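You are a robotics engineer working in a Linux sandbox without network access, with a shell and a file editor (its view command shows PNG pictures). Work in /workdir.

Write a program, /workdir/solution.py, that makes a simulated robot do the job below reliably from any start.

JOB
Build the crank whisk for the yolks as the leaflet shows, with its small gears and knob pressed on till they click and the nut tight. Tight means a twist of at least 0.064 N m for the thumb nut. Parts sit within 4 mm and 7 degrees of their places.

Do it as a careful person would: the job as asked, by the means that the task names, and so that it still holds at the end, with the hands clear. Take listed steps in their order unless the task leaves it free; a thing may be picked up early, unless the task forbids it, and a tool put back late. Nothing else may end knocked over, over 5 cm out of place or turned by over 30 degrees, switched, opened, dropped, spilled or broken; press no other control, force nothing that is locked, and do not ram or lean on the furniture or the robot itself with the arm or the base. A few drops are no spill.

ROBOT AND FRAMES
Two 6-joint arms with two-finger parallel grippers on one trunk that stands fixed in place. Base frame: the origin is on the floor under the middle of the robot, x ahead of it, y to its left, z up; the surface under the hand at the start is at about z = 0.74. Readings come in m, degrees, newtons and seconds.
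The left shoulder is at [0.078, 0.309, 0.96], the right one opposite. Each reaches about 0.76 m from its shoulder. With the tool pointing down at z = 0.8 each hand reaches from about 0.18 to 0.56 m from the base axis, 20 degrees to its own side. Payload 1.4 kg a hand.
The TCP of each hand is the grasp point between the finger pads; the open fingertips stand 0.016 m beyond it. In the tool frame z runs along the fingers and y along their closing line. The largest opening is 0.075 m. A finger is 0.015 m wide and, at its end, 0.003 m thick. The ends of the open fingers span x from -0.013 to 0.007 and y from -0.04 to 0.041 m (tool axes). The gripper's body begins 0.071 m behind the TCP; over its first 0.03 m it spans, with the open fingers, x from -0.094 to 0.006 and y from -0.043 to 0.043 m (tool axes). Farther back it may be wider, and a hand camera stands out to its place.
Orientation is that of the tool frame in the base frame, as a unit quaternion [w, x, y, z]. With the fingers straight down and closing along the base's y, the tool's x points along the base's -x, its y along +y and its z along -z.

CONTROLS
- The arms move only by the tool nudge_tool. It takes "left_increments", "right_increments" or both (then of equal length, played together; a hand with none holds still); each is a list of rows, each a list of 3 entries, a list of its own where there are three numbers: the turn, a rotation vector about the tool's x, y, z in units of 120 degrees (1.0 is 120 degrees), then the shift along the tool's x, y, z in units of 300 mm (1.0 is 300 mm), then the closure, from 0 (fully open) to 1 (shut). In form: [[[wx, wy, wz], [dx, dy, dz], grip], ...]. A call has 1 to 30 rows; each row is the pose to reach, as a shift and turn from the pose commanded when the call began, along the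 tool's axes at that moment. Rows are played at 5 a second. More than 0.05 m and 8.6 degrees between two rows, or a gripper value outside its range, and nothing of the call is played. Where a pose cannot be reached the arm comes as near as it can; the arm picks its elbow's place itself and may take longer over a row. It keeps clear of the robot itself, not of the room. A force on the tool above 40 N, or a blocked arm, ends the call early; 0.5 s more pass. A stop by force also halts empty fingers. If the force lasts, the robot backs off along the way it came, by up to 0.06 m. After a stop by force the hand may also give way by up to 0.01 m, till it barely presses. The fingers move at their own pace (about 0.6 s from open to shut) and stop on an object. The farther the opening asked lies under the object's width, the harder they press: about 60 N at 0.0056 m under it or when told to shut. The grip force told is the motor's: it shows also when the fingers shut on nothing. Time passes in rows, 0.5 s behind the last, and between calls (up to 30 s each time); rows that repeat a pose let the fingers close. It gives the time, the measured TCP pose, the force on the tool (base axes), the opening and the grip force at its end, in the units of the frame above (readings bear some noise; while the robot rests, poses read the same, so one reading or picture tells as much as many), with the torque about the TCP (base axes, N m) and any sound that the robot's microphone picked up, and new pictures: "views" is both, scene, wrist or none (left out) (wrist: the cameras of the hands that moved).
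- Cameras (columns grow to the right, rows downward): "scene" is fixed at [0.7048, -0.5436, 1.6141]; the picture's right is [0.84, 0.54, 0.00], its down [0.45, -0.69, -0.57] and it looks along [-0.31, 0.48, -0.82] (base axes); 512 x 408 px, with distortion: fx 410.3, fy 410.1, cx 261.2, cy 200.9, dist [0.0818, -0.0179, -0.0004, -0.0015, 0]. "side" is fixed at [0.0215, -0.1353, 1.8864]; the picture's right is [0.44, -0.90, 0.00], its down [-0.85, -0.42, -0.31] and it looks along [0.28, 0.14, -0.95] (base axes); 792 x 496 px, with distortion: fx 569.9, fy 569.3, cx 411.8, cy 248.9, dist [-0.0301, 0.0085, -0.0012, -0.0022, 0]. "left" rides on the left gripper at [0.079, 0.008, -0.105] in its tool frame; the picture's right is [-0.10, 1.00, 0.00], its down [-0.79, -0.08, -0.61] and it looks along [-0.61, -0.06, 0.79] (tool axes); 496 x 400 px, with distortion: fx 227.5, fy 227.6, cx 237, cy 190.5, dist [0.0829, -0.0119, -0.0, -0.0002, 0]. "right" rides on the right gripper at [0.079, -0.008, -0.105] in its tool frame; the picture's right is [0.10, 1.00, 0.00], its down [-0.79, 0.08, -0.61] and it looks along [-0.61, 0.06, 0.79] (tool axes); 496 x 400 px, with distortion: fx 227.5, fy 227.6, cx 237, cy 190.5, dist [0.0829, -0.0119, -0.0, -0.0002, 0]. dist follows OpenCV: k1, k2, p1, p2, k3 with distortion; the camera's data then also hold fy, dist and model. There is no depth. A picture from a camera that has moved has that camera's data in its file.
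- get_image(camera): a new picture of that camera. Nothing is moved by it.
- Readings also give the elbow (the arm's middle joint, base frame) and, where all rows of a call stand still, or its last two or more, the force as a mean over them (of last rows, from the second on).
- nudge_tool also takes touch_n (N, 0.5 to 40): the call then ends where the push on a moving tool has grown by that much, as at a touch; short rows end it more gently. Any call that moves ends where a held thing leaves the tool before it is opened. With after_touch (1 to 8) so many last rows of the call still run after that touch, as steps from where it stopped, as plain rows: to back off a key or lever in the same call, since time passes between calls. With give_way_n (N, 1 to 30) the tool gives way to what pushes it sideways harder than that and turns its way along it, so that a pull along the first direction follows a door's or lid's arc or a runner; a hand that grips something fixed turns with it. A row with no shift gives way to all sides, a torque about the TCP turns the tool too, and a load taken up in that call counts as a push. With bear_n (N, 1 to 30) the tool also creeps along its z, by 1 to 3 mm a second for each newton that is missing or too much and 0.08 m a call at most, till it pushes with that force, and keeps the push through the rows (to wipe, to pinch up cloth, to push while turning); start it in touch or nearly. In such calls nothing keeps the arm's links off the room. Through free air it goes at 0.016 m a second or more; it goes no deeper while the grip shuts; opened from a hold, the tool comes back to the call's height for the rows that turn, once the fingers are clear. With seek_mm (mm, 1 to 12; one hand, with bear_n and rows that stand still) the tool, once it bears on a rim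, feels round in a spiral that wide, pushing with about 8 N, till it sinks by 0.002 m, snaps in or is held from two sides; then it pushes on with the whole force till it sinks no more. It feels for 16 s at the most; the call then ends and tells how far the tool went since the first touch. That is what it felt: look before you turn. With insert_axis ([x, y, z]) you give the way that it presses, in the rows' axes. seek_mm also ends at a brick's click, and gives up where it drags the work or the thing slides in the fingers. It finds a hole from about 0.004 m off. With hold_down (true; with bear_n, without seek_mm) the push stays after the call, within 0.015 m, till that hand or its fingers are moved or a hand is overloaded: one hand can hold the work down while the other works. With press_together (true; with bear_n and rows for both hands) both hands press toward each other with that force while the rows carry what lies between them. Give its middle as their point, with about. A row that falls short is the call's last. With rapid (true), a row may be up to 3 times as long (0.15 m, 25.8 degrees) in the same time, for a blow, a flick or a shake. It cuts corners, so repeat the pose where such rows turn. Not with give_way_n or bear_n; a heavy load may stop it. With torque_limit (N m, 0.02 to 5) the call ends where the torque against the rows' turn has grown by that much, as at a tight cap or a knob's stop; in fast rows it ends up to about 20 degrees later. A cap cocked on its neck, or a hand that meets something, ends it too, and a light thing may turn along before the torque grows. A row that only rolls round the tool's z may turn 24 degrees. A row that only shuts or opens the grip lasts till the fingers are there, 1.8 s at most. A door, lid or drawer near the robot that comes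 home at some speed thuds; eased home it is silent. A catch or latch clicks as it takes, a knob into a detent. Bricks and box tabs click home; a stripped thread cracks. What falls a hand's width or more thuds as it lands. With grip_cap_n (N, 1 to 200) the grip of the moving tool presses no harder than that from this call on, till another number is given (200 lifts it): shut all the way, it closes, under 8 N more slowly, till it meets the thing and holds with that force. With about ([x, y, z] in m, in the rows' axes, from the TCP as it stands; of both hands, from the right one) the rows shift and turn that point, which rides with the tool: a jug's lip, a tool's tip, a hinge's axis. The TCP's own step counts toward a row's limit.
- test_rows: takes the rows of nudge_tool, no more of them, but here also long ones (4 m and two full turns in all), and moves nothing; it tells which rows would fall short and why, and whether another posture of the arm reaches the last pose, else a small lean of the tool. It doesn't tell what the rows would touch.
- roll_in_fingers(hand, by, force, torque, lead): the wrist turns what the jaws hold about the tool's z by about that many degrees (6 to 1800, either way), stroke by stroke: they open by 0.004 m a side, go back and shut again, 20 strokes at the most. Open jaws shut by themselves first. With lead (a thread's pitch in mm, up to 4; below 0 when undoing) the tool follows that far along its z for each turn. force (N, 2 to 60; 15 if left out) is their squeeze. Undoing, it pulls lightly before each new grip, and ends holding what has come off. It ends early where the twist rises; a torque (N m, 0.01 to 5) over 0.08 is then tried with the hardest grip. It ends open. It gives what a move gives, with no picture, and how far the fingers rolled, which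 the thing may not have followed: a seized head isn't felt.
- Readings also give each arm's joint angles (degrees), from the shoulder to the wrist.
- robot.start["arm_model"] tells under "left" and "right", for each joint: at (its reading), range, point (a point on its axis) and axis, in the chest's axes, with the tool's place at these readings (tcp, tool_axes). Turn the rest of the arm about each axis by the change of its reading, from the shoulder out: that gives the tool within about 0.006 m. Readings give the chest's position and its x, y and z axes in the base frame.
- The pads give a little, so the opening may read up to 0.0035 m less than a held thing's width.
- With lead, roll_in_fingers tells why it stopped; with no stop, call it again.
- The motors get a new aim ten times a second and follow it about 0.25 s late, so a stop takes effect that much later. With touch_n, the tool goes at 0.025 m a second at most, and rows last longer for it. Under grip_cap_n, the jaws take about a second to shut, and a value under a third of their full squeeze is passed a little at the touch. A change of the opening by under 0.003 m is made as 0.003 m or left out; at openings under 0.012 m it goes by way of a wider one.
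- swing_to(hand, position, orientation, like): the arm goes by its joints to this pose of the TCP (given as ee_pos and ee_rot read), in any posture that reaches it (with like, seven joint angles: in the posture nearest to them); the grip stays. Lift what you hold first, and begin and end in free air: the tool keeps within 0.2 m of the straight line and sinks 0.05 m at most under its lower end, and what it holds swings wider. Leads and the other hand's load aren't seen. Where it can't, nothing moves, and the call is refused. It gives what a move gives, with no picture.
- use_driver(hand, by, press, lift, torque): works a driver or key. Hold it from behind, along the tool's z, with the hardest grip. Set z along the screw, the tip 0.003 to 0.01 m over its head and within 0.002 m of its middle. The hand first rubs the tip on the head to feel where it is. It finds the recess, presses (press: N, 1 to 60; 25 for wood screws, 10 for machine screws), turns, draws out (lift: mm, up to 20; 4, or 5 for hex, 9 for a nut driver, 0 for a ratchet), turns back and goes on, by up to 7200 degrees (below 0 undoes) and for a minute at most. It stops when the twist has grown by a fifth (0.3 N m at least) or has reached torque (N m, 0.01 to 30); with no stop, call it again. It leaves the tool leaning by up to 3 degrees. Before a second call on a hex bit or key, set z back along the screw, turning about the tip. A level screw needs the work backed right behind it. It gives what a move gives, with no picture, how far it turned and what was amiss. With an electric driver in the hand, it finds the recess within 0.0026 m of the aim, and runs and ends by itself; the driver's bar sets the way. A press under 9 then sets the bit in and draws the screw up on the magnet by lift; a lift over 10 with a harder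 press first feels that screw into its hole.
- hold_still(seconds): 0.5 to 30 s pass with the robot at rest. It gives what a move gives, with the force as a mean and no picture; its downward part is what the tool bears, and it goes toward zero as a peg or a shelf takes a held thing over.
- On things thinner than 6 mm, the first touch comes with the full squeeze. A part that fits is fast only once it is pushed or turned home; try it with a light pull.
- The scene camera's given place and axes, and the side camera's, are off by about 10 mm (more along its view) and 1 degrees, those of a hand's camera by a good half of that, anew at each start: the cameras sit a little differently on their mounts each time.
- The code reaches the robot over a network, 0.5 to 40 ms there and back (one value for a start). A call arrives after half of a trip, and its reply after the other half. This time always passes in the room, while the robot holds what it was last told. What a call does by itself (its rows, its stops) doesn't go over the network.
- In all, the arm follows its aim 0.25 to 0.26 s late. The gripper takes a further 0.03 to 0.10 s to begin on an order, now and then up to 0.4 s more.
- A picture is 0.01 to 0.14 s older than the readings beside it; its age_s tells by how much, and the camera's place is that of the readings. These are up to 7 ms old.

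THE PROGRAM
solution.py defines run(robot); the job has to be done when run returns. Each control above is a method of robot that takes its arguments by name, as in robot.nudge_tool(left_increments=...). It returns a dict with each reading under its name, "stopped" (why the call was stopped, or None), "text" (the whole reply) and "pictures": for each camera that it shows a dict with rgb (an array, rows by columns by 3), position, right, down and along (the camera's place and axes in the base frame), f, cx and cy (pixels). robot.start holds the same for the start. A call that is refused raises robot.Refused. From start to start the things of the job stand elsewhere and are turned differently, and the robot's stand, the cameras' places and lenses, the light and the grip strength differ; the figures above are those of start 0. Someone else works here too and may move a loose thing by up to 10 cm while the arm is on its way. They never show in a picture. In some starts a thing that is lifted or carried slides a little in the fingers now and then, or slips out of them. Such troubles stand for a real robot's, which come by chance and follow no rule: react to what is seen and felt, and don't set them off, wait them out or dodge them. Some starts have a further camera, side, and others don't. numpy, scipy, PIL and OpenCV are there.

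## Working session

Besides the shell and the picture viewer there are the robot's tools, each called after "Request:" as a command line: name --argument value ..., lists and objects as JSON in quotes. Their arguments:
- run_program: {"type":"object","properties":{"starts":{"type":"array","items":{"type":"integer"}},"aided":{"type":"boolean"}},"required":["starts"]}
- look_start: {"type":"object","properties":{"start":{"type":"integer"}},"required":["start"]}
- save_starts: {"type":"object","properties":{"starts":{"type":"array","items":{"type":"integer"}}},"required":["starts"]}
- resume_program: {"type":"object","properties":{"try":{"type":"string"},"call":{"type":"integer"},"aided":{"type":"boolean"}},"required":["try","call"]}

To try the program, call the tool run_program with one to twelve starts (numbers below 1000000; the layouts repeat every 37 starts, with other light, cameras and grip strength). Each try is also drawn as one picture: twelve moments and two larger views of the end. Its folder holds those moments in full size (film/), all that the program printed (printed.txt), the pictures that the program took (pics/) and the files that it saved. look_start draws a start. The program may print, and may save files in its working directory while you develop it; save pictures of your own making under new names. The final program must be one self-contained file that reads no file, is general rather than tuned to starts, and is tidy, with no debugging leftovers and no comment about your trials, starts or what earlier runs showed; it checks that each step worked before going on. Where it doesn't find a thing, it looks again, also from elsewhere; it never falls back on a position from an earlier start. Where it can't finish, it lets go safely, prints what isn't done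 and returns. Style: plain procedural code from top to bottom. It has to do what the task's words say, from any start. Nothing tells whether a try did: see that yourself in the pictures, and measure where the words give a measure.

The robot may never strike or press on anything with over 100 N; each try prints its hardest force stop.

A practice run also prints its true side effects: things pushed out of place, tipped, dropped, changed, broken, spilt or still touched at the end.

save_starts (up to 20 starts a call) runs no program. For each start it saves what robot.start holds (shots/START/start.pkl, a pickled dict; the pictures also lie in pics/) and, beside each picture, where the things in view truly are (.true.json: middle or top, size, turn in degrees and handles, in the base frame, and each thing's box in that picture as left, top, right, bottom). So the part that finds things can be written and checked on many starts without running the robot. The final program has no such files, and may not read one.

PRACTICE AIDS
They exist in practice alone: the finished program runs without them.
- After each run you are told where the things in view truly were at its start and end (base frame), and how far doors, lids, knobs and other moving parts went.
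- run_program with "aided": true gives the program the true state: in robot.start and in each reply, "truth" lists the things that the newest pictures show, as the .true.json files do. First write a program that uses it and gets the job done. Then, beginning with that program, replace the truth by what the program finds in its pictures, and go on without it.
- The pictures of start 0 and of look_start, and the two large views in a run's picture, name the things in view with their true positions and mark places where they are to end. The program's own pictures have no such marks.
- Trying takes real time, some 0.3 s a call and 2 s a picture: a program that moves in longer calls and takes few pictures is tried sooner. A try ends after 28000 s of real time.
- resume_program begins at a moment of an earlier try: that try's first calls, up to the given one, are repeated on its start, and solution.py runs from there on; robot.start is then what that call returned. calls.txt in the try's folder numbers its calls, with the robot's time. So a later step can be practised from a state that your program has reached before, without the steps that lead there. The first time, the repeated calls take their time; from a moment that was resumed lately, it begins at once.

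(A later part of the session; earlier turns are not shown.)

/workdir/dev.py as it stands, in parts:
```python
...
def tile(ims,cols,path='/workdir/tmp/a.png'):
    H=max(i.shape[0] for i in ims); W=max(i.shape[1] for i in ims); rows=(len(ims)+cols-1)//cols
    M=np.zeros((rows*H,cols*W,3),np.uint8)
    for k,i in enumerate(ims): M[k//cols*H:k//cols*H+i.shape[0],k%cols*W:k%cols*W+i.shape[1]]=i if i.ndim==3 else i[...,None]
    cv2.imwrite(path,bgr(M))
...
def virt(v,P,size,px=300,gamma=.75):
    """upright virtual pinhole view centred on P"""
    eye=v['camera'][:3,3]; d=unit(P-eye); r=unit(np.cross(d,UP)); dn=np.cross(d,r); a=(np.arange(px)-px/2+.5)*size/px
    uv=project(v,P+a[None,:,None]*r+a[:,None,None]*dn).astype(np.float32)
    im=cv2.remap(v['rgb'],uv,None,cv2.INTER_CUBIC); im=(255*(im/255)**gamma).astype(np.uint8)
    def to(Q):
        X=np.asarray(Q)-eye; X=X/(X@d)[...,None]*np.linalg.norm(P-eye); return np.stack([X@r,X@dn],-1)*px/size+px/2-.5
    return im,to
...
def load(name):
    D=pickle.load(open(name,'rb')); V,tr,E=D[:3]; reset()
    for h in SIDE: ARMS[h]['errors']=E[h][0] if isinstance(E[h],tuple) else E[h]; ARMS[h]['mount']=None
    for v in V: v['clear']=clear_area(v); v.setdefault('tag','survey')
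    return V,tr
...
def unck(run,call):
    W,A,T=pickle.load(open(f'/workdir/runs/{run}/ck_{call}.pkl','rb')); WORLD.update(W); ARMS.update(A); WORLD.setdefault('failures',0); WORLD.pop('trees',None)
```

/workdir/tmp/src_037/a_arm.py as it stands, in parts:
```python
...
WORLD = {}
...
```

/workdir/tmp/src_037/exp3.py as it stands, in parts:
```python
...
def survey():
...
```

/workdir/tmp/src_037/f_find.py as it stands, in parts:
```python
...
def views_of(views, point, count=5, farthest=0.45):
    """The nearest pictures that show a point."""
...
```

```bash
cd /workdir && python mont.py /tmp/m.png 2 1.3 runs/038_start58/pics/000_scene.png runs/038_start58/pics/000_left.png; ls runs/038_start58/pics | head -5; grep -h "beater" runs/029_start21/log.txt | head -12 | cut -c1-200; grep -n "def on_table" -A14 src/*.py | cut -d- -f3-; cat src/f_find.py
```

```text
000_left.json
000_left.png
000_right.json
000_right.png
000_scene.json
[146 275s] inspect beater [1.4] trust 1.401 moved [ 0.01 -0.54  0.11] tilt 91.173
[146 277s] plan beater left direct 4.571 cost 4.571 lean 66 take 1.001 own 2.995 
[150 278s] hover beater 1.485 [ 0.52  0.96 -0.71]
[155 278s] gripped beater gap 4.5 56.0 off [-0.9  -0.32 -0.51]
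[163 280s]   hold beater 1.141 [-1.96 -0.47  1.72 -2.27  0.63 -0.94]
[167 280s] CHECKPOINT over beater
[170 282s]   hold beater 1.126 [ 0.41  0.43 -1.14 -0.32  0.78  0.14]
[184 284s]   hold beater 1.108 [-0.61  0.25  1.95  0.26 -0.6   0.3 ]
[191 285s] check beater 1.002 [ 1.36 -0.16  0.76  0.  ]
[191 286s] CHECKPOINT before beater
[195 288s] inspect beater [0.27, 0.46] trust 0.462 moved [-6.09  4.08  6.26] tilt 90.756
[214 332s] inspect beater [0.35, 0.14] trust 0.347 moved [ 0.44  0.5  -0.05] tilt 104.916
src/f_find.py:71:def on_table(points, margin=0.0):
    front, right, left = WORLD["table"]
    x, y = points[..., 0], points[..., 1]
    return (x > front + margin) & (y > right + margin) & (y < left - margin)


def find_table(chart):
    """The table's front edge and its two sides; the wall stands at the left one."""
    x, y = chart["grid"][:, 0, 0], chart["grid"][0, :, 1]
    grey = (np.abs(chart["shades"][..., :2]).max(-1) < 0.09) & (chart["shades"][..., 2] > -0.4) & chart["seen"]
    front = x[np.argmax(gaussian_filter1d(grey[:, (y > -0.3) & (y < 0.5)].mean(1), 1) > 0.45)]
    band = (x > front + 0.02) & (x < front + 0.35)
    share = (grey[band].sum(0) + 1) / (chart["seen"][band].sum(0) + 4)
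    right = y[np.convolve(share, np.ones(round(TABLE_WIDTH / MAP_STEP)), "valid").argmax()]
    WORLD["table"] = front, right, right + TABLE_WIDTH


MAP_STEP = 0.002
TABLE_WIDTH = 1.22
WHOLE_AREA = (0.1, -0.75), (0.95, 0.95)


def bare_colour(view):
    """The colour of the greyish ground in a picture, as logarithms, or None if too little of it shows."""
    grid = shift_grid(0.5, 0.01, [TABLE]) + view["camera"][:3, 3] * (1, 1, 0)
    pixels = project(view, grid[on_table(grid)])
    colour = np.log(sample(view["rgb"], pixels[sample(view["clear"], pixels) > 0.99]) + 8.0)
    tint = colour - colour.mean(-1, keepdims=True)
    bare = (np.abs(tint).max(-1) < 0.2) & (np.abs(tint[:, 1]) < 0.06) & (colour.mean(-1) > np.log(60))
    return np.median(colour[bare], 0) if bare.sum() > 150 else None


def table_colour(view):
    """The table's colour in a picture: its camera's usual one, as light as it is there."""
    if "white" not in view:
        usual, seen = ARMS[view["hand"]]["white"], bare_colour(view)
        view["white"] = usual if seen is None else usual + (seen - usual).mean()
    return view["white"]


def shades(view, pixels):
    """Redness, blueness and lightness at pixels, all against the table's."""
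    c = np.log(sample(view["rgb"], pixels) + 8.0) - table_colour(view)
    return np.stack([c[..., 0] - c[..., 1], c[..., 2] - c[..., 1], c.mean(-1)], -1)


def unexplained(view):
    """1 where a picture shows neither the gripper nor a known thing, the boards' tops aside."""
    mask = cv2.erode(view["clear"], np.ones((7, 7)))
    for thing in WORLD["things"]:
        for solid in HULLS[thing["kind"]][thing["kind"] in BOARDS:]:
            points = place(thing["pose"], surface([solid], 0.012))
            points = points[(points - view["camera"][:3, 3]) @ view["camera"][:3, 2] > 0.03]
            if len(points):
                outline = cv2.convexHull(np.clip(project(view, points), -3000, 3000).astype(np.int32))
                cv2.polylines(cv2.fillConvexPoly(mask, outline, 0), [outline], True, 0, 6)
    return mask


def table_map(views, low, high, rise=0.0):
    """Pictures blended at some height over the ground: the cells' places, their shades, and how much the
    pictures differ there in fine detail, as they do where something stands out."""
    xs, ys = (np.arange(a, b, MAP_STEP) for a, b in zip(low, high))
    grid = np.stack(np.broadcast_arrays(xs[:, None], ys[None], 0.0), -1)
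    grid[..., 2] = level_at(grid) + rise
    total, weights = np.zeros(grid.shape[:2] + (5,)), np.full(grid.shape[:2], 1e-6)
    for view in views:
        d = grid - view["camera"][:3, 3]
        length = np.linalg.norm(d, axis=-1)
        near = (length < 0.55) & (d @ view["camera"][:3, 2] > 0.5 * length)
        if near.any():
            pixels = project(view, grid[near])
            weight = (sample(unexplained(view), pixels) > 0.99) * (d[near][:, 2] / length[near] ** 3) ** 2
            grey = np.log(view["rgb"].mean(-1).astype(np.float32) + 20)
            fine = np.clip(sample(cv2.GaussianBlur(grey, (0, 0), 0.7) - cv2.GaussianBlur(grey, (0, 0), 2), pixels) / 0.06, -1, 1)
            total[near] += np.c_[shades(view, pixels), fine, fine ** 2] * weight[:, None]
            weights[near] += weight
    total = (total / weights[..., None]).astype(np.float32)
    return dict(grid=grid, shades=total[..., :3], relief=total[..., 4] - total[..., 3] ** 2, seen=weights > 1)


def likeness(chart, shade, tolerance):
    return np.exp(-(((chart["shades"] - shade) * (1, 1, 0.4)) ** 2).sum(-1) / tolerance ** 2).astype(np.float32) * chart["seen"]


def on_table(points, margin=0.0):
    front, right, left = WORLD["table"]
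    x, y = points[..., 0], points[..., 1]
    return (x > front + margin) & (y > right + margin) & (y < left - margin)


def find_table(chart):
    """The table's front edge and its two sides; the wall stands at the left one."""
    x, y = chart["grid"][:, 0, 0], chart["grid"][0, :, 1]
    grey = (np.abs(chart["shades"][..., :2]).max(-1) < 0.09) & (chart["shades"][..., 2] > -0.4) & chart["seen"]
    front = x[np.argmax(gaussian_filter1d(grey[:, (y > -0.3) & (y < 0.5)].mean(1), 1) > 0.45)]
    band = (x > front + 0.02) & (x < front + 0.35)
    share = (grey[band].sum(0) + 1) / (chart["seen"][band].sum(0) + 4)
    right = y[np.convolve(share, np.ones(round(TABLE_WIDTH / MAP_STEP)), "valid").argmax()]
    WORLD["table"] = front, right, right + TABLE_WIDTH


def best_place(chart, merit, weights, yaws, allowed=1.0):
    """The allowed place and the turn at which a pattern of weights gathers most of a map."""
    axis = np.arange(-115, 116) * MAP_STEP
    offsets = np.stack(np.broadcast_arrays(axis[:, None], axis[None]), -1)
    best = (-np.inf,)
    for yaw in yaws:
        pattern = weights(*np.moveaxis(offsets @ yaw_turn(yaw)[:2, :2], -1, 0)).astype(np.float32)
        gain = cv2.filter2D(merit, -1, pattern / np.abs(pattern).sum(), borderType=cv2.BORDER_CONSTANT) * allowed
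        best = max(best, (gain.max(), yaw, gain.argmax()))
    return best[0], frame(yaw_turn(best[1]), np.r_[chart["grid"].reshape(-1, 3)[best[2], :2], TABLE])


def views_of(views, point, count=5, farthest=0.45):
    """The nearest pictures that show a point."""
    around = point + shift_grid(0.015, 0.015)
    ranked = []
    for k, view in enumerate(views):
        d = point - view["camera"][:3, 3]
        share = sample(view["clear"], project(view, around)).mean()
        if share > 0.5 and 0.5 * np.linalg.norm(d) < d @ view["camera"][:3, 2] and np.linalg.norm(d) < farthest:
            ranked.append((np.linalg.norm(d) / share, k))
    return [views[k] for _, k in sorted(ranked)[:count]]


def find_furniture(chart, views):
    """The two boards, the wooden one with its pegs toward the robot, and the leaflet behind them."""
    table = on_table(chart["grid"])
    for kind, shade in zip(BOARDS, ((-0.2, -0.12, -0.04), (0.24, -0.13, -0.33))):
        half = SHAPES[kind][0]["outline"].max(0)
        share, pose = best_place(chart, likeness(chart, shade, 0.15) * table,
                                 lambda u, v: (np.abs(u) < half[0]) & (np.abs(v) < half[1]), range(-180, 0, 2))
        if share > 0.15:
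            pose = fit_pose(SHAPES[kind], pose, views_of(views, pose[:3, 3], 8), [8, 8, 0.01, 0.01, 0.01, 3],
                            reaches=(8, 5, 3, 2))
            WORLD["things"].append(dict(kind=kind, pose=pose))
    share, pose = best_place(chart, likeness(chart, (0.07, -0.18, 0.05), 0.13) * table,
                             lambda u, v: (np.abs(u) < 0.21) * (np.abs(v) < 0.025) * np.sign(v),
                             np.arange(-115, -64, 1.5), on_table(chart["grid"], 0.35))
    if share > 0.05:
        WORLD["things"].append(dict(kind="leaflet", pose=pose @ frame(turn([np.radians(72), 0, 0]))))


def find_room(views):
    """The table and what furniture is on it."""
    WORLD.update(things=[], table=(0.3, -0.35, 0.55))
    for hand in SIDE:
        colours = [bare_colour(view) for view in views if view["hand"] == hand]
        ARMS[hand]["white"] = np.median([colour for colour in colours if colour is not None], 0)
    chart = table_map(views, *WHOLE_AREA, 0.01)
    find_table(chart)
    find_furniture(chart, views)


def level_at(points, inset=0.0):
    """The height of the table or of a board under points."""
    levels = np.full(points.shape[:-1], TABLE)
    for thing in WORLD["things"]:
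        if thing["kind"] in BOARDS:
            flat = place(inverse(thing["pose"]), points)[..., :2]
            levels[(np.abs(flat) < SHAPES[thing["kind"]][0]["outline"].max(0) - inset).all(-1)] = TABLE + 0.01
    return levels


def spot_of(kind, pose):
    return place(pose, np.array(KINDS[kind]["spot"]) / 1000)


def set_down(kind, R, spot):
    """The pose of a part so turned, with its middle over spot, that just touches what is under it."""
    pose = frame(R, spot - R @ KINDS[kind]["spot"] / 1000)
    points = place(pose, SKINS[kind][::3])
    return shifted(pose, UP * (level_at(points, 0.002) - points[:, 2]).max())


def spins(kind):
    return [yaw_turn(spin) for spin in np.arange(0, KINDS[kind]["repeat"] - 0.1, KINDS[kind]["yaw_step"])]


def covers_near(point, but=None):
    """The shapes that may hide something at a point."""
    return [(SHAPES[t["kind"]], t["pose"]) for t in WORLD["things"] if t is not but and t["kind"] != "leaflet"
            and np.linalg.norm(t["pose"][:2, 3] - point[:2]) < (0.25 if t["kind"] in BOARDS else 0.13)]


def polish(kind, pose, views, covers):
    """Fit a loose part closely, given that it lies on something. Returns the trust in its pose, and that pose."""
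    solids = SHAPES[kind]
    pose = free = fit_pose(solids, pose, views, [3, 3, 3, 6, 6, 6], covers)
    even = np.ptp(level_at(place(pose, SKINS[kind]))) == 0
    tilt = angle_between(pose[:3, 2], UP)
    lean = min((rest - tilt for rest in KINDS[kind]["rests"]), key=abs)
    lying = abs(lean) < (14 if even else 3)
    R = turn(unit(np.cross(UP, pose[:3, 2]) + 1e-9) * np.radians(lean * lying)) @ pose[:3, :3]
    spot = spot_of(kind, pose)
    rise = spot_of(kind, set_down(kind, R, spot))[2] - spot[2]
    sight = unit(views[0]["camera"][:3, 3] - spot)
    if even or abs(rise) > 0.002:
        pose = set_down(kind, R, spot + sight * rise / max(sight[2], 0.5))
    sway = (0.1 if abs(R[2, 2]) > 0.99 else 2) if lying else 4
    pose = fit_pose(solids, pose, views, [3, 3, 0.1 if even else 0.7, sway, sway, 6], covers, (3, 2, 1.5))
    fits = (trust(kind, pose, views, covers), pose), (0.7 * trust(kind, free, views, covers), free)
    return max(fits, key=lambda fit: fit[0])


def locate(kind, views, spot, reach, rests, covers):
    """The best pose of a part whose middle is within reach of spot. Returns the trust in it, and that pose."""
    solids, best = SHAPES[kind], (-1.0, None)
    uneven = np.ptp(level_at(spot + shift_grid(np.ptp(SKINS[kind], axis=0).max() / 2 + reach, 0.005))) > 0
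    lean = (4 if kind in ("bowl", "lid", "cover") else 11) if uneven else 2
    for tilt in rests:
        tipped = turn([0, np.radians(tilt), 0])
        turns = [yaw_turn(yaw) @ tipped for yaw in range(0, 360, 8 if kind == "beater" else 20)]
        poses = [set_down(kind, R, spot) for R in (turns if tilt % 180 else tipped @ spins(kind))]
        if uneven:
            poses = [shifted(pose, UP * (TABLE - place(pose, SKINS[kind][::3])[:, 2].min())) for pose in poses]
        ranked = search_pose(solids, poses, views[:4], shift_grid(reach, 0.0025, (0, 0.005, 0.01) if uneven else (0,)), 1.5)
        for _, pose in ranked[:3 + 2 * uneven]:
            for _ in range(1 + uneven):
                pose = hunt_pose(solids, pose, views, [2, 2, 2 if uneven else 0.5, lean, lean, 4], covers, spot_of(kind, pose))
                if KINDS[kind]["repeat"] < 360:
                    pose = search_pose(solids, pose @ frame(spins(kind)), views, shift_grid(0.001, 0.001), 0.0)[0][1]
            best = max(best, polish(kind, pose, views, covers), key=lambda entry: entry[0])
    return best


def patches(chart, kind):
    """Places in a map that look like a kind of part, likeliest first."""
    spec, grid = KINDS[kind], chart["grid"]
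    if kind == "cover":
        radii = np.hypot(*np.mgrid[-9:10, -9:10]) * MAP_STEP
        ring, hole = (cv2.filter2D(chart["shades"][..., 2], -1, mask / mask.sum())
                      for mask in ((radii > 0.012) & (radii < 0.017), radii < 0.009))
        merit = np.clip(np.minimum(ring + 0.1, ring - hole), 0, 1) * 2
    elif spec["shade"]:
        merit = likeness(chart, spec["shade"], 0.13 + 0.19 * np.linalg.norm(spec["shade"][:2]))
    else:
        steps = cv2.morphologyEx(grid[..., 2], cv2.MORPH_GRADIENT, np.ones((4, 4))) > 0
        merit = 3 * chart["relief"] * np.where(steps, 0.25, 1)
    small, blur = spec["size"] == 6, spec["size"] / 1000 / MAP_STEP
    merit = merit * on_table(grid, 0.004 if small else 0.008)
    merit = cv2.GaussianBlur(merit, (0, 0), blur) - small * cv2.GaussianBlur(merit, (0, 0), 3 * blur)
    peaks = (merit == cv2.dilate(merit, np.ones((17, 17)))) & (merit > 0.1)
    return grid[peaks][np.argsort(-merit[peaks])]


def shade_of(kind, pose, views):
    """The middle shade of a part's outer faces in pictures."""
    solids = [solid for solid in SHAPES[kind] if not solid["clear"]]
    points = place(pose, surface(solids, 0.004))
    seen = []
    for view in views:
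        pixels = project(view, points)
        seen.append(shades(view, pixels)[sample(view["clear"], pixels) > 0.99])
    return np.median(np.concatenate(seen + [np.zeros((1, 3))]), 0)


def overlap(a, b):
    """The share of one thing's surface that lies at or in another."""
    near = cKDTree(place(b["pose"], SKINS[b["kind"]])).query(place(a["pose"], SKINS[a["kind"]][::3]), distance_upper_bound=0.004)
    return np.isfinite(near[0]).mean()


def missing_kinds():
    known = [thing["kind"] for thing in WORLD["things"]]
    return [kind for kind, spec in KINDS.items() for _ in range(spec["count"] - known.count(kind))]


def admit(fit, least):
    """Add a find to the known things if it is missing, well borne out, and lies in no other part."""
    parts = [thing for thing in WORLD["things"] if thing["kind"] in KINDS]
    if fit["kind"] not in missing_kinds() or fit["trust"] < least or any(overlap(fit, part) > 0.3 for part in parts):
        return False
    WORLD["things"].append(fit)
    return True


def shown(kind, pose, views, covers=()):
    """How well pictures show a part's edges: about 1 or more where it truly is."""
    return support(SHAPES[kind], pose, views, covers) / KINDS[kind]["support"]


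def trust(kind, pose, views, covers):
    """How far the edges and the colour in pictures bear a part out: about 1 or more where it truly is."""
    usual = KINDS[kind]["shade"] or (0, 0, 0)
    off = np.linalg.norm((shade_of(kind, pose, views) - usual) * (1, 1, 0.3 * bool(KINDS[kind]["shade"])))
    edges = shown(kind, pose, views, covers)
    if kind == "beater":
        edges = min(edges, support(SHAPES[kind][1:], pose, views, covers) / 0.3)
    return edges / (1 + (off / (0.3 + 0.55 * np.linalg.norm(usual[:2]))) ** 4)


def doubts_of(kind, pose):
    """How often a part was thought to be about here and then did not show."""
    return sum(k == kind and np.linalg.norm(at - spot_of(kind, pose)) < 0.02 for k, at in WORLD["doubted"])


def find_parts(views, low, high, least, tries):
    """Look in an area for the parts that are missing, and add what is found with some least trust to the known things."""
    WORLD["fits"] = {}  #dev
    for kinds in [[kind] for kind in KINDS if KINDS[kind]["shade"]] + [[kind for kind in KINDS if not KINDS[kind]["shade"]]]:
        count, fits = sum(map(missing_kinds().count, kinds)), []
        if not count:
            continue
        chart = table_map(views, low, high, {"cover": 0.033, "beater": 0.0}.get(kinds[0], 0.008))
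        for spot in patches(chart, kinds[0])[:2 * count + tries]:
            near = [dict(view, fields={}) for view in views_of(views, spot)]
            for kind in kinds:
                if kind in missing_kinds() and len(near) > 1:
                    reach = 0.01 if KINDS[kind]["size"] < 7 else 0.025 if KINDS[kind]["shade"] else 0.033
                    score, pose = locate(kind, near, spot, reach, KINDS[kind]["rests"], covers_near(spot))
                    fits.append(dict(kind=kind, pose=pose, trust=(score > 0.5) * score * 0.8 ** doubts_of(kind, pose)))
                    if admit(fits[-1], 1.0):
                        break
        WORLD["fits"][kinds[0]] = [(f["kind"][0]+'%.2f'%(f["trust"])) for f in fits]  #dev
        for fit in sorted(fits, key=lambda entry: -entry["trust"]):
            admit(fit, least)
```

View /tmp/m.png

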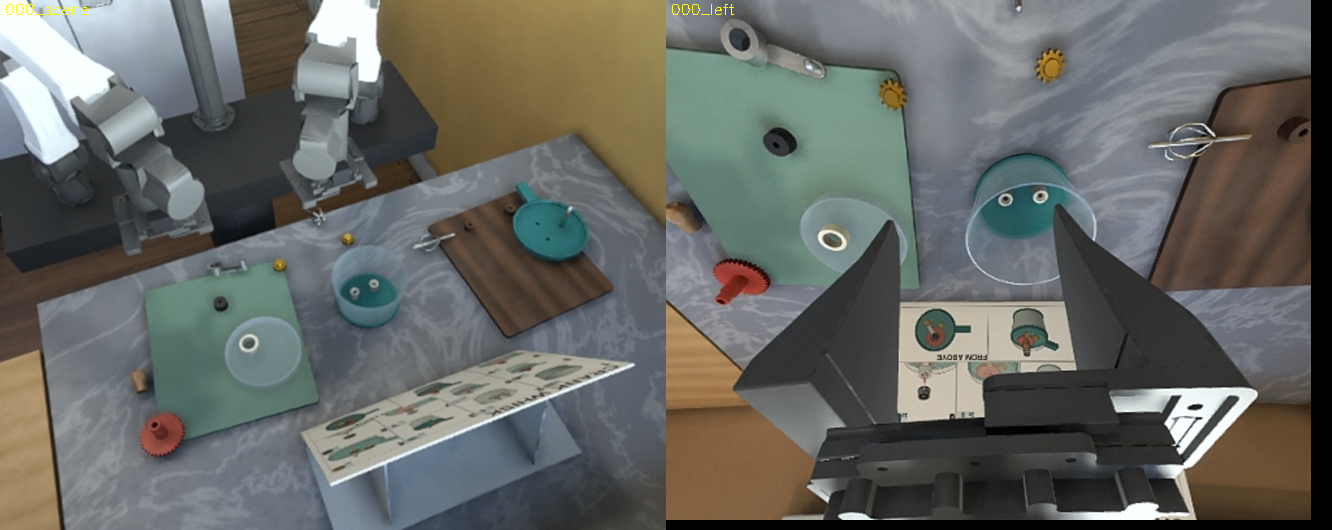

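```bash
cd /workdir && grep -h "beater" runs/029_start21/log.txt | sed -n 12,30p | cut -c1-200; cat > t3.py <<'E'
from dev import *
V,tr=load('runs/038_start58/survey.pkl'); P=np.array([.206,.13,.752])
print([t for t in tr if 'beater' in t['name']][:3])
vs=views_of(V,P,8); tile([virt(v,P,.16,350)[0] for v in vs],4,'/tmp/m.png'); print([(v['hand'],v['camera'][:3,3]) for v in vs])
unck('038_start58',156); print(WORLD['table'])
E
python t3.py
```

```text
[214 332s] inspect beater [0.35, 0.14] trust 0.347 moved [ 0.44  0.5  -0.05] tilt 104.916
[224 372s] seek 0.17 ['beater']
[265 419s] seek 2 ['beater']
[310 460s] seek 2 ['beater']
[360 510s] inspect beater [0.42, 0.77] trust 0.767 moved [ 4.34  1.09 -0.13] tilt 106.286
[360 513s] plan beater left direct inf cost 7.118 lean -102 take 0.49 own 4.138 stage
[370 520s] hover beater 0.775 [-2.21 -0.31 -1.41]
[375 520s] gripped beater gap 3.9 56.1 off [-0.08 -0.34  0.36]
[384 520s] put beater [1.58 2.04 1.4 ] gap 3.9
[390 523s] inspect beater [0.84, 1.25] trust 1.253 moved [ 4.38 -0.38 -1.78] tilt 105.589
[390 525s] plan beater left direct 4.597 cost 4.597 lean 66 take 1.403 own 2.559 
[393 526s] hover beater 1.595 [ 0.92 -0.39 -0.9 ]
[401 526s] gripped beater gap 4.8 55.7 off [-0.19 -0.17 -1.14]
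[406 528s]   hold beater 1.311 [-1.39 -0.63  2.9   1.81 -1.56  1.25]
[410 528s] CHECKPOINT over beater
[413 530s]   hold beater 1.143 [ 0.14  0.08  0.56 -0.59  0.43 -0.12]
[427 532s]   hold beater 1.059 [-0.02  0.13  0.15 -0.11 -0.36  0.11]
[436 534s] check beater 1.179 [0.37 0.8  0.56 0.  ]
[{'name': 'wire beater', 'centre': [0.366, 0.33, 0.756], 'size': [0.04, 0.035, 0.098], 'yaw': -180.0, 'tilt': 92, 'foot_top_z': [0.738, 0.775]}, {'name': 'wire beater', 'centre': [0.206, 0.13, 0.752], 'size': [0.04, 0.035, 0.098], 'yaw': -80.0, 'tilt': 125, 'foot_top_z': [0.709, 0.794]}, {'name': 'beater board', 'centre': [0.46, 0.472, 0.753], 'size': [0.25, 0.29, 0.026], 'yaw': -87.0, 'tilt': 0, 'foot_top_z': [0.74, 0.766]}]
[('left', array([0.22, 0.2 , 1.  ])), ('left', array([0.21, 0.08, 0.99])), ('left', array([ 0.19, -0.02,  1.04])), ('left', array([0.2 , 0.37, 1.01])), ('left', array([0.31, 0.09, 1.09])), ('left', array([0.27, 0.38, 1.07])), ('left', array([0.47, 0.22, 1.07])), ('left', array([0.46, 0.26, 1.06]))]
(np.float64(0.2040000000000001), np.float64(-0.4319999999999997), np.float64(0.7880000000000003))
```

View /tmp/m.png

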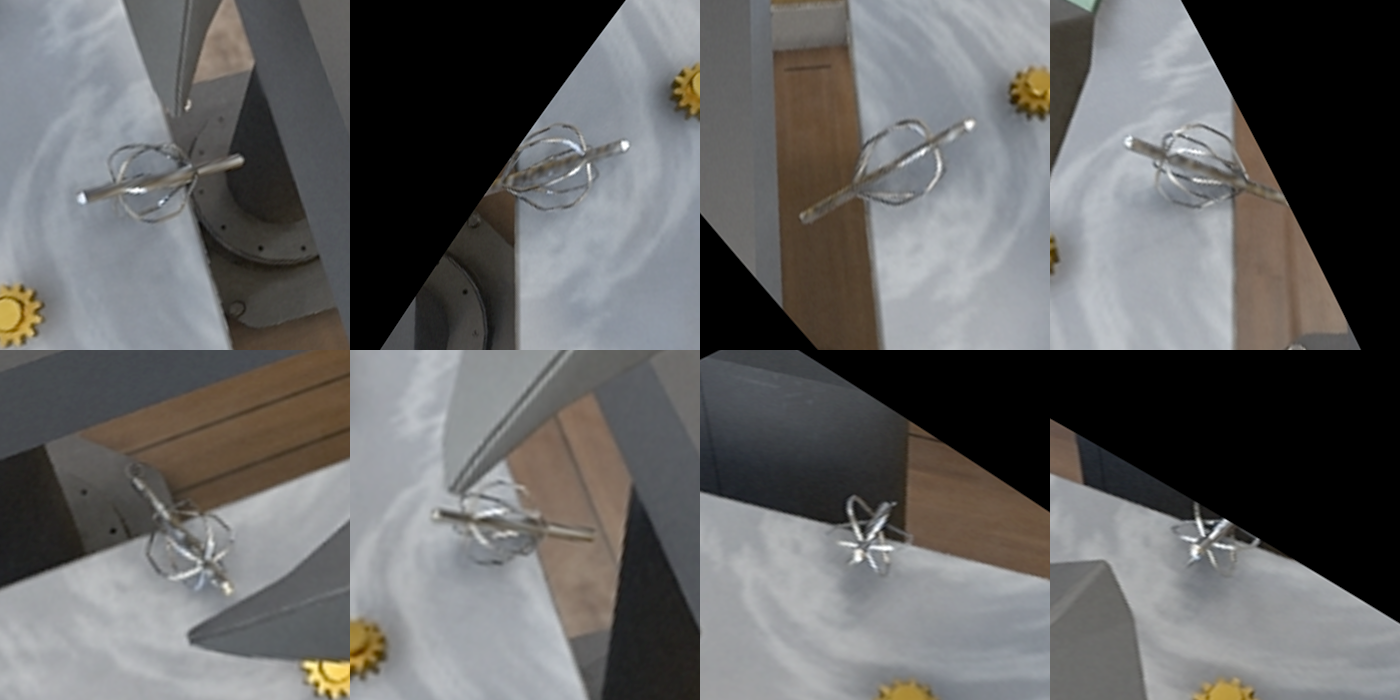

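```bash
cd /workdir && ls && wc -l src/*.py
```

```text
B
L
__pycache__
ba0.py
ba1.py
ba2.py
ba3.py
build.sh
ck.txt
dev.py
dims.py
e.py
ed.py
ev.py
final.sh
kin0.py
meas.py
mont.py
nutlog.py
pics
pl.py
runs
shots
solution.py
src
start0
survey_design.py
t.py
t2.py
t3.py
tmp
tr.py
   344 src/a_arm.py
   240 src/b_calib.py
    40 src/base.py
   256 src/c_fit.py
   102 src/d_parts.py
   196 src/e_space.py
    22 src/exp10.py
    23 src/exp11.py
    11 src/exp12.py
    49 src/exp2.py
    53 src/exp3.py
    54 src/exp4.py
    13 src/exp5.py
     3 src/exp6.py
    33 src/exp7.py
    44 src/exp8.py
    22 src/exp9.py
    30 src/exp_cal.py
    13 src/exp_move.py
   303 src/f_find.py
   194 src/g_look.py
   251 src/h_grip.py
   231 src/i_carry.py
   211 src/j_seat.py
   153 src/k_fit.py
   150 src/l_nut.py
   179 src/m_job.py
    77 src/zdev.py
  3297 total
```

```bash
cd /workdir && W=200 ./L 038_start53 900 | head -150
```

```text
== 038_start53
[902 228s] in sight 0.775
[902 228s] hover drive gear 1.6 [1.09 -0.61 -0.39]
[919 228s] gripped drive gear gap 19.4 54.9 off [-1.27 -0.73 -1.88]
[923 228s] RESYNC right [-4.95 17.32 6.34] [3.8 0.11 1.34] [-0.12 0.05 -0.01 -0.2 -0.01 -0.01]
[923 228s] TROUBLE the right hand finds no way ['attempt', 'fit_part', 'place_part', 'line_up', 'hover_over', 'go_to']
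[927 242s] no view 1 ['left']
[927 253s] no view 1.3 ['left']
[932 270s] no view 1 ['left']
[937 273s] inspect nut [1.0, 1.0] trust 0.998 moved [1.68 0.1 -0.03] tilt 0.005
[937 281s] no view 1 ['left']
[947 296s] inspect cover [0.96, 0.7] trust 0.964 moved [0.24 -0.22 -0.34] tilt 7.528
[951 309s] RESYNC right [-9.59 -7.35 27.27] [-3.29 0.05 -1.87] [0. 0. 0. 0. 0. 0.]
[967 310s] held up at 0.006 [-0.06 0.34 15.63]
[967 310s] put drive gear [-0.06 0.34 15.63] gap 18.4
[977 312s] inspect drive gear [0.22, 1.19] trust 1.19 moved [0.09 0.41 -15.68] tilt 0.078
[983 313s] inspect nut [1.29, 1.29] trust 1.291 moved [-1.52 -0.15 0.05] tilt 0.012
[989 314s] inspect cover [1.47] trust 1.468 moved [0.07 -0.28 0.26] tilt 7.162
[995 316s] inspect drive gear [1.19, 1.38] trust 1.377 moved [-0.25 -0.38 0.01] tilt 0.085
[995 318s] plan drive gear right direct 2.277 cost 2.277 lean 30 take 0.474 own 1.271 
[999 318s] in sight 0.775
[999 318s] hover drive gear 1.609 [0.18 0.36 -0.41]
[1012 318s] gripped drive gear gap 18.8 55.4 off [-0.23 -0.98 -0.08]
[1020 320s] base lid 0.765 [-9.1 4.34 -1.84] [[-2.0, 1.8, -1.0], [-0.0, -1.1, -0.0]]
[1020 320s] hold drive gear 1.251 [-0.49 -2.19 0.4 -6.47 0.03 -10.7 ]
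[1020 321s] room [44.48 29.97] [1.8] 0.522
[1028 321s] CHECKPOINT over drive gear
[1038 322s] base lid 0.82 [-0.15 -1.01 0.13] [[-0.4, -1.4, -1.0], [-0.2, -0.3, 0.3]]
[1038 322s] hold drive gear 1.234 [-0.64 3.17 -0.32 0.14 0.5 0.47]
[1038 322s] change [-2.03 3.35 0.59 -0.31 0.39 -0.6 ]
[1048 323s] base lid 0.803 [-0.13 -0.22 -0.26] [[-0.3, 0.1, 0.1], [0.0, -0.0, 0.2]]
[1048 323s] hold drive gear 1.402 [1.45 -0.68 0.56 -0.28 -0.06 -0.29]
[1048 323s] change [0.03 -0.96 -1.21 0.11 0.03 0.65]
[1092 324s] sink -4.0 -0.639 [-0.35 2.26]
[1098 324s] base lid 1.197 [0.35 -2.38 1.63] [[0.4, -0.4, 0.0], [-0.1, 0.8, -0.3]]
[1098 325s] hold drive gear 1.292 [0.38 0.46 -0.52 0.36 0.45 0.36]
[1098 325s] insert error [5.33 -0.21 0.35 0. ]
[1112 326s] base lid 0.942 [-0.45 0.32 -0.24] [[0.4, 0.3, 0.2], [-0.1, -0.3, 0.1]]
[1112 326s] sight drive gear 1.223 [5.46 23.67 14.76]
[1118 328s] base lid 0.92 [0.41 0.42 -0.24] [[0.2, 0.3, 0.2], [0.0, -0.3, 0.7]]
[1118 328s] sight drive gear 1.653 [5.27 24.34 14.42]
[1124 329s] base lid 0.915 [0.05 -0.1 -0.43] [[0.2, 0.2, 0.2], [-0.2, -0.2, 0.5]]
[1124 329s] sight drive gear 1.559 [4.91 24.6 14.63]
[1124 329s] check drive gear False [4.93 -0.37 0.63 0. ]
[1124 329s] CHECKPOINT before cover
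[1132 330s] inspect cover [1.62] trust 1.618 moved [-0.49 0.91 0.17] tilt 7.334
[1132 340s] plan cover right direct inf cost 5.275 lean 48 take 0.606 own 2.253 stage
[1138 340s] inspect nut [1.31, 1.31] trust 1.311 moved [0.45 -0.74 -0.06] tilt 0.011
[1146 342s] inspect crank [1.14, 1.14] trust 1.142 moved [-0.52 -0.22 0.07] tilt 0.023
[1154 342s] in sight 1.0
[1154 342s] hover cover 1.325 [0.74 -0.59 0.18]
[1175 342s] gripped cover gap 32.9 54.7 off [1.21 1.08 0.14]
[1185 342s] put cover [-0.22 0.73 0.75] gap 32.9
[1195 343s] inspect cover [1.33] trust 1.332 moved [-0.41 1.11 -0.75] tilt 0.01
[1195 344s] plan cover right direct 2.924 cost 2.924 lean 36 take 0.544 own 1.91 
[1199 344s] in sight 0.95
[1199 344s] hover cover 1.081 [0.02 -0.13 -0.04]
[1218 344s] gripped cover gap 32.9 55.3 off [-0.62 0.07 1. ]
[1226 345s] base lid 0.921 [0.15 -0.41 -0.6 ] [[-0.6, -0.1, -0.0], [0.3, 0.2, 0.0]]
[1226 346s] hold cover 1.256 [0.12 -0.28 0.07 -0.18 0.33 -0.32]
[1226 346s] room [51.85 47.57] [1.65] 0.461
[1236 346s] CHECKPOINT over cover
[1240 347s] base lid 0.853 [-0.11 -0.32 -0.05] [[-0.3, -0.1, 0.4], [0.5, 0.4, -0.3]]
[1240 348s] hold cover 1.303 [0.45 0.19 -0.19 -0.05 -0.19 -0.13]
[1240 348s] change [-0.39 0.26 -0.12 0.06 -0.19 0.18]
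[1262 348s] sink -6.0 3.666 [0.59 3.56]
[1268 348s] sink -4.952 3.265 [1.11 2.81]
[1274 348s] sink -5.429 3.378 [0.65 2.52]
[1276 348s] sink 1.243 1.243 [-1.37 1.52]
[1282 349s] base lid 0.881 [2.04 0.06 1.6 ] [[-0.1, -0.5, 0.3], [-0.3, 1.0, -0.1]]
[1282 349s] hold cover 1.33 [0.26 0.19 0.1 0.25 0.25 0.31]
[1282 349s] insert error [2.16 3.28 1.05 -2.33]
[1288 350s] base lid 0.838 [-0.18 0.05 -0.27] [[-0.2, -0.4, 0.6], [0.0, 0.8, -0.4]]
[1288 351s] hold cover 1.327 [-0.3 0.12 0.26 -0.15 -0.32 -0.15]
[1288 351s] change [0.47 0.25 -0.05 0.19 -0.27 0.48]
[1310 351s] sink -6.0 3.81 [-0.65 2.78]
[1316 351s] sink -5.076 3.518 [0.02 2.01]
[1322 351s] sink -5.412 2.824 [-1.07 2.38]
[1324 351s] sink 1.323 1.323 [-1.77 0.95]
[1330 352s] base lid 0.952 [0.91 -0.12 -7.56] [[-0.1, -0.5, 0.5], [-0.7, 1.1, -0.2]]
[1330 352s] hold cover 1.264 [0.26 0.01 -0.07 0.36 0.18 0.58]
[1330 352s] insert error [1.91 3.61 0.63 6.25]
[1330 352s] TROUBLE the cover does not go into its seat ['attempt', 'fit_part', 'place_part']
[1334 359s] no view 1 ['left']
[1334 368s] no view 1.3 ['left']
[1334 375s] no view 1.7 ['left']
[1334 375s] TROUBLE no camera can get a view ['attempt', 'recover', 'put_aside', 'room_for', 'recheck', 'inspect', 'close_views', 'peer']
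[1338 387s] no view 1 ['left']
[1338 398s] no view 1.3 ['left']
[1338 406s] no view 1.7 ['left']
[1338 406s] TROUBLE no camera can get a view ['attempt', 'recover', 'put_aside', 'room_for', 'recheck', 'inspect', 'close_views', 'peer']
[1340 414s] no view 1 ['left']
[1340 422s] no view 1.3 ['left']
[1340 429s] no view 1.7 ['left']
[1340 429s] TROUBLE no camera can get a view ['attempt', 'recover', 'put_aside', 'room_for', 'recheck', 'inspect', 'close_views', 'peer']
[1342 443s] no view 1 ['left']
[1342 451s] no view 1.3 ['left']
[1342 459s] no view 1.7 ['left']
[1342 459s] TROUBLE no camera can get a view ['attempt', 'recover', 'put_aside', 'room_for', 'recheck', 'inspect', 'close_views', 'peer']
[1352 460s] put cover [-0.55 -0.15 -0.02] gap 32.9
[1362 460s] inspect cover [1.43] trust 1.435 moved [0.49 -0.1 -0.43] tilt 0.62
[1368 461s] inspect cover [1.36] trust 1.358 moved [-0.02 0.71 0.42] tilt 0.342
[1368 462s] plan cover right direct 3.134 cost 3.134 lean 30 take 0.779 own 1.812 
[1372 462s] in sight 0.95
[1372 462s] hover cover 1.169 [0.12 -0.56 -0.15]
[1397 462s] gripped cover gap 32.4 54.2 off [-0.52 0.33 0.95]
[1405 463s] base lid 1.031 [-0.84 0.1 -1.55] [[0.0, 0.0, -0.1], [0.2, 0.6, 0.1]]
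[1405 464s] hold cover 1.131 [1.51 -0.75 -0.47 0.6 0.42 1.12]
[1405 464s] room [42.57 38.09] [2.92] 0.534
[1419 464s] CHECKPOINT over cover
[1427 465s] base lid 0.867 [0.1 0.02 -0.04] [[-0.1, -0.3, 0.6], [0.1, 0.7, -0.2]]
[1427 466s] hold cover 1.305 [0.11 0.28 0.25 0.2 -0.06 0.34]
[1427 466s] change [-0.33 0.13 -0.27 0.05 -0.03 -0.35]
[1447 466s] sink -2.0 -0.461 [-0.12 -0.24]
[1453 467s] base lid 0.84 [-0.23 -0.19 -0.03] [[-0.2, -0.2, 0.3], [0.6, 0.9, -0.4]]
[1453 467s] hold cover 1.285 [-0.11 -0.04 -0.47 -0.02 -0.09 0.2 ]
[1453 467s] insert error [1.01 -0.13 0.18 -0.17]
[1463 469s] base lid 0.921 [-0.22 -0.05 0.17] [[-0.2, -0.1, -0.1], [0.2, 0.7, 0.4]]
[1463 469s] sight cover 1.406 [-0.52 -0.02 15.08]
[1463 469s] check cover True [0.52 0.08 0.25 -0.17]
[1463 469s] CHECKPOINT before crank
[1469 471s] inspect crank [1.24, 1.24] trust 1.237 moved [0.19 0.21 -0.05] tilt 0.035
[1469 478s] plan crank right direct inf cost 5.209 lean 24 take 0.598 own 1.894 stage
[1477 479s] inspect knob [1.44, 1.43] trust 1.438 moved [-0.3 0.53 0.26] tilt 81.773
[1481 479s] in sight 1.0
[1481 479s] hover crank 1.057 [-0.22 -0.56 0.44]
[1492 479s] gripped crank gap 28.8 55.0 off [-0.26 0.52 0.28]
[1504 480s] put crank [0.76 1.01 0.28] gap 28.8
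[1514 482s] inspect crank [1.07, 1.07] trust 1.071 moved [0.49 -0.6 -0.28] tilt 0.017
[1514 484s] plan crank right direct 2.994 cost 2.994 lean 30 take 0.537 own 1.943 
[1518 484s] in sight 0.75
[1518 484s] hover crank 1.058 [0.15 0.35 0.03]
[1535 484s] gripped crank gap 28.6 54.7 off [0.05 -0.66 -0.72]
[1543 486s] base lid 0.855 [-0.42 -0.34 0.02] [[0.1, 0.1, -0.1], [-0.4, 0.1, 0.3]]
[1543 487s] hold crank 1.316 [-0.07 -0.32 -0.04 1.38 0.29 -0.86]
[1543 487s] room [37.5 33.19] [3.43] 0.546
[1551 487s] CHECKPOINT over crank
[1559 488s] base lid 0.919 [-0.16 -0. -0.55] [[1.1, 0.1, 0.5], [-0.4, -0.1, 0.6]]
[1559 489s] hold crank 1.296 [0.09 0.72 0.81 -0.06 -0.18 0.64]
[1559 489s] change [-0.38 0.61 -0.73 0.31 0.27 0.03]
[1577 489s] sink 0.0 -0.762 [-0.67 0.51]
[1583 491s] base lid 0.909 [0.05 -0.58 -0.3 ] [[1.0, 0.1, 0.9], [-0.6, 0.3, 0.4]]
[1583 491s] hold crank 1.038 [-0. 0.09 0.33 0.08 -0.54 0.52]
[1583 491s] insert error [1.08 -1.01 0.87 -0.19]
[1599 493s] base lid 0.873 [0.21 1.78 1.03] [[0.0, 0.1, -0.9], [0.2, -0.5, 0.6]]
[1599 493s] sight crank 1.387 [-0.15 25.1 51.76]
[1599 493s] check crank True [0.18 0.26 2.05 -0.43]
[1599 493s] CHECKPOINT before nut
[1605 494s] inspect nut [1.24, 1.24] trust 1.24 moved [-0.02 0.86 0.02] tilt 0.004
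[1605 497s] plan nut right direct 3.034 cost 3.034 lean 30 take 0.581 own 1.943 
```

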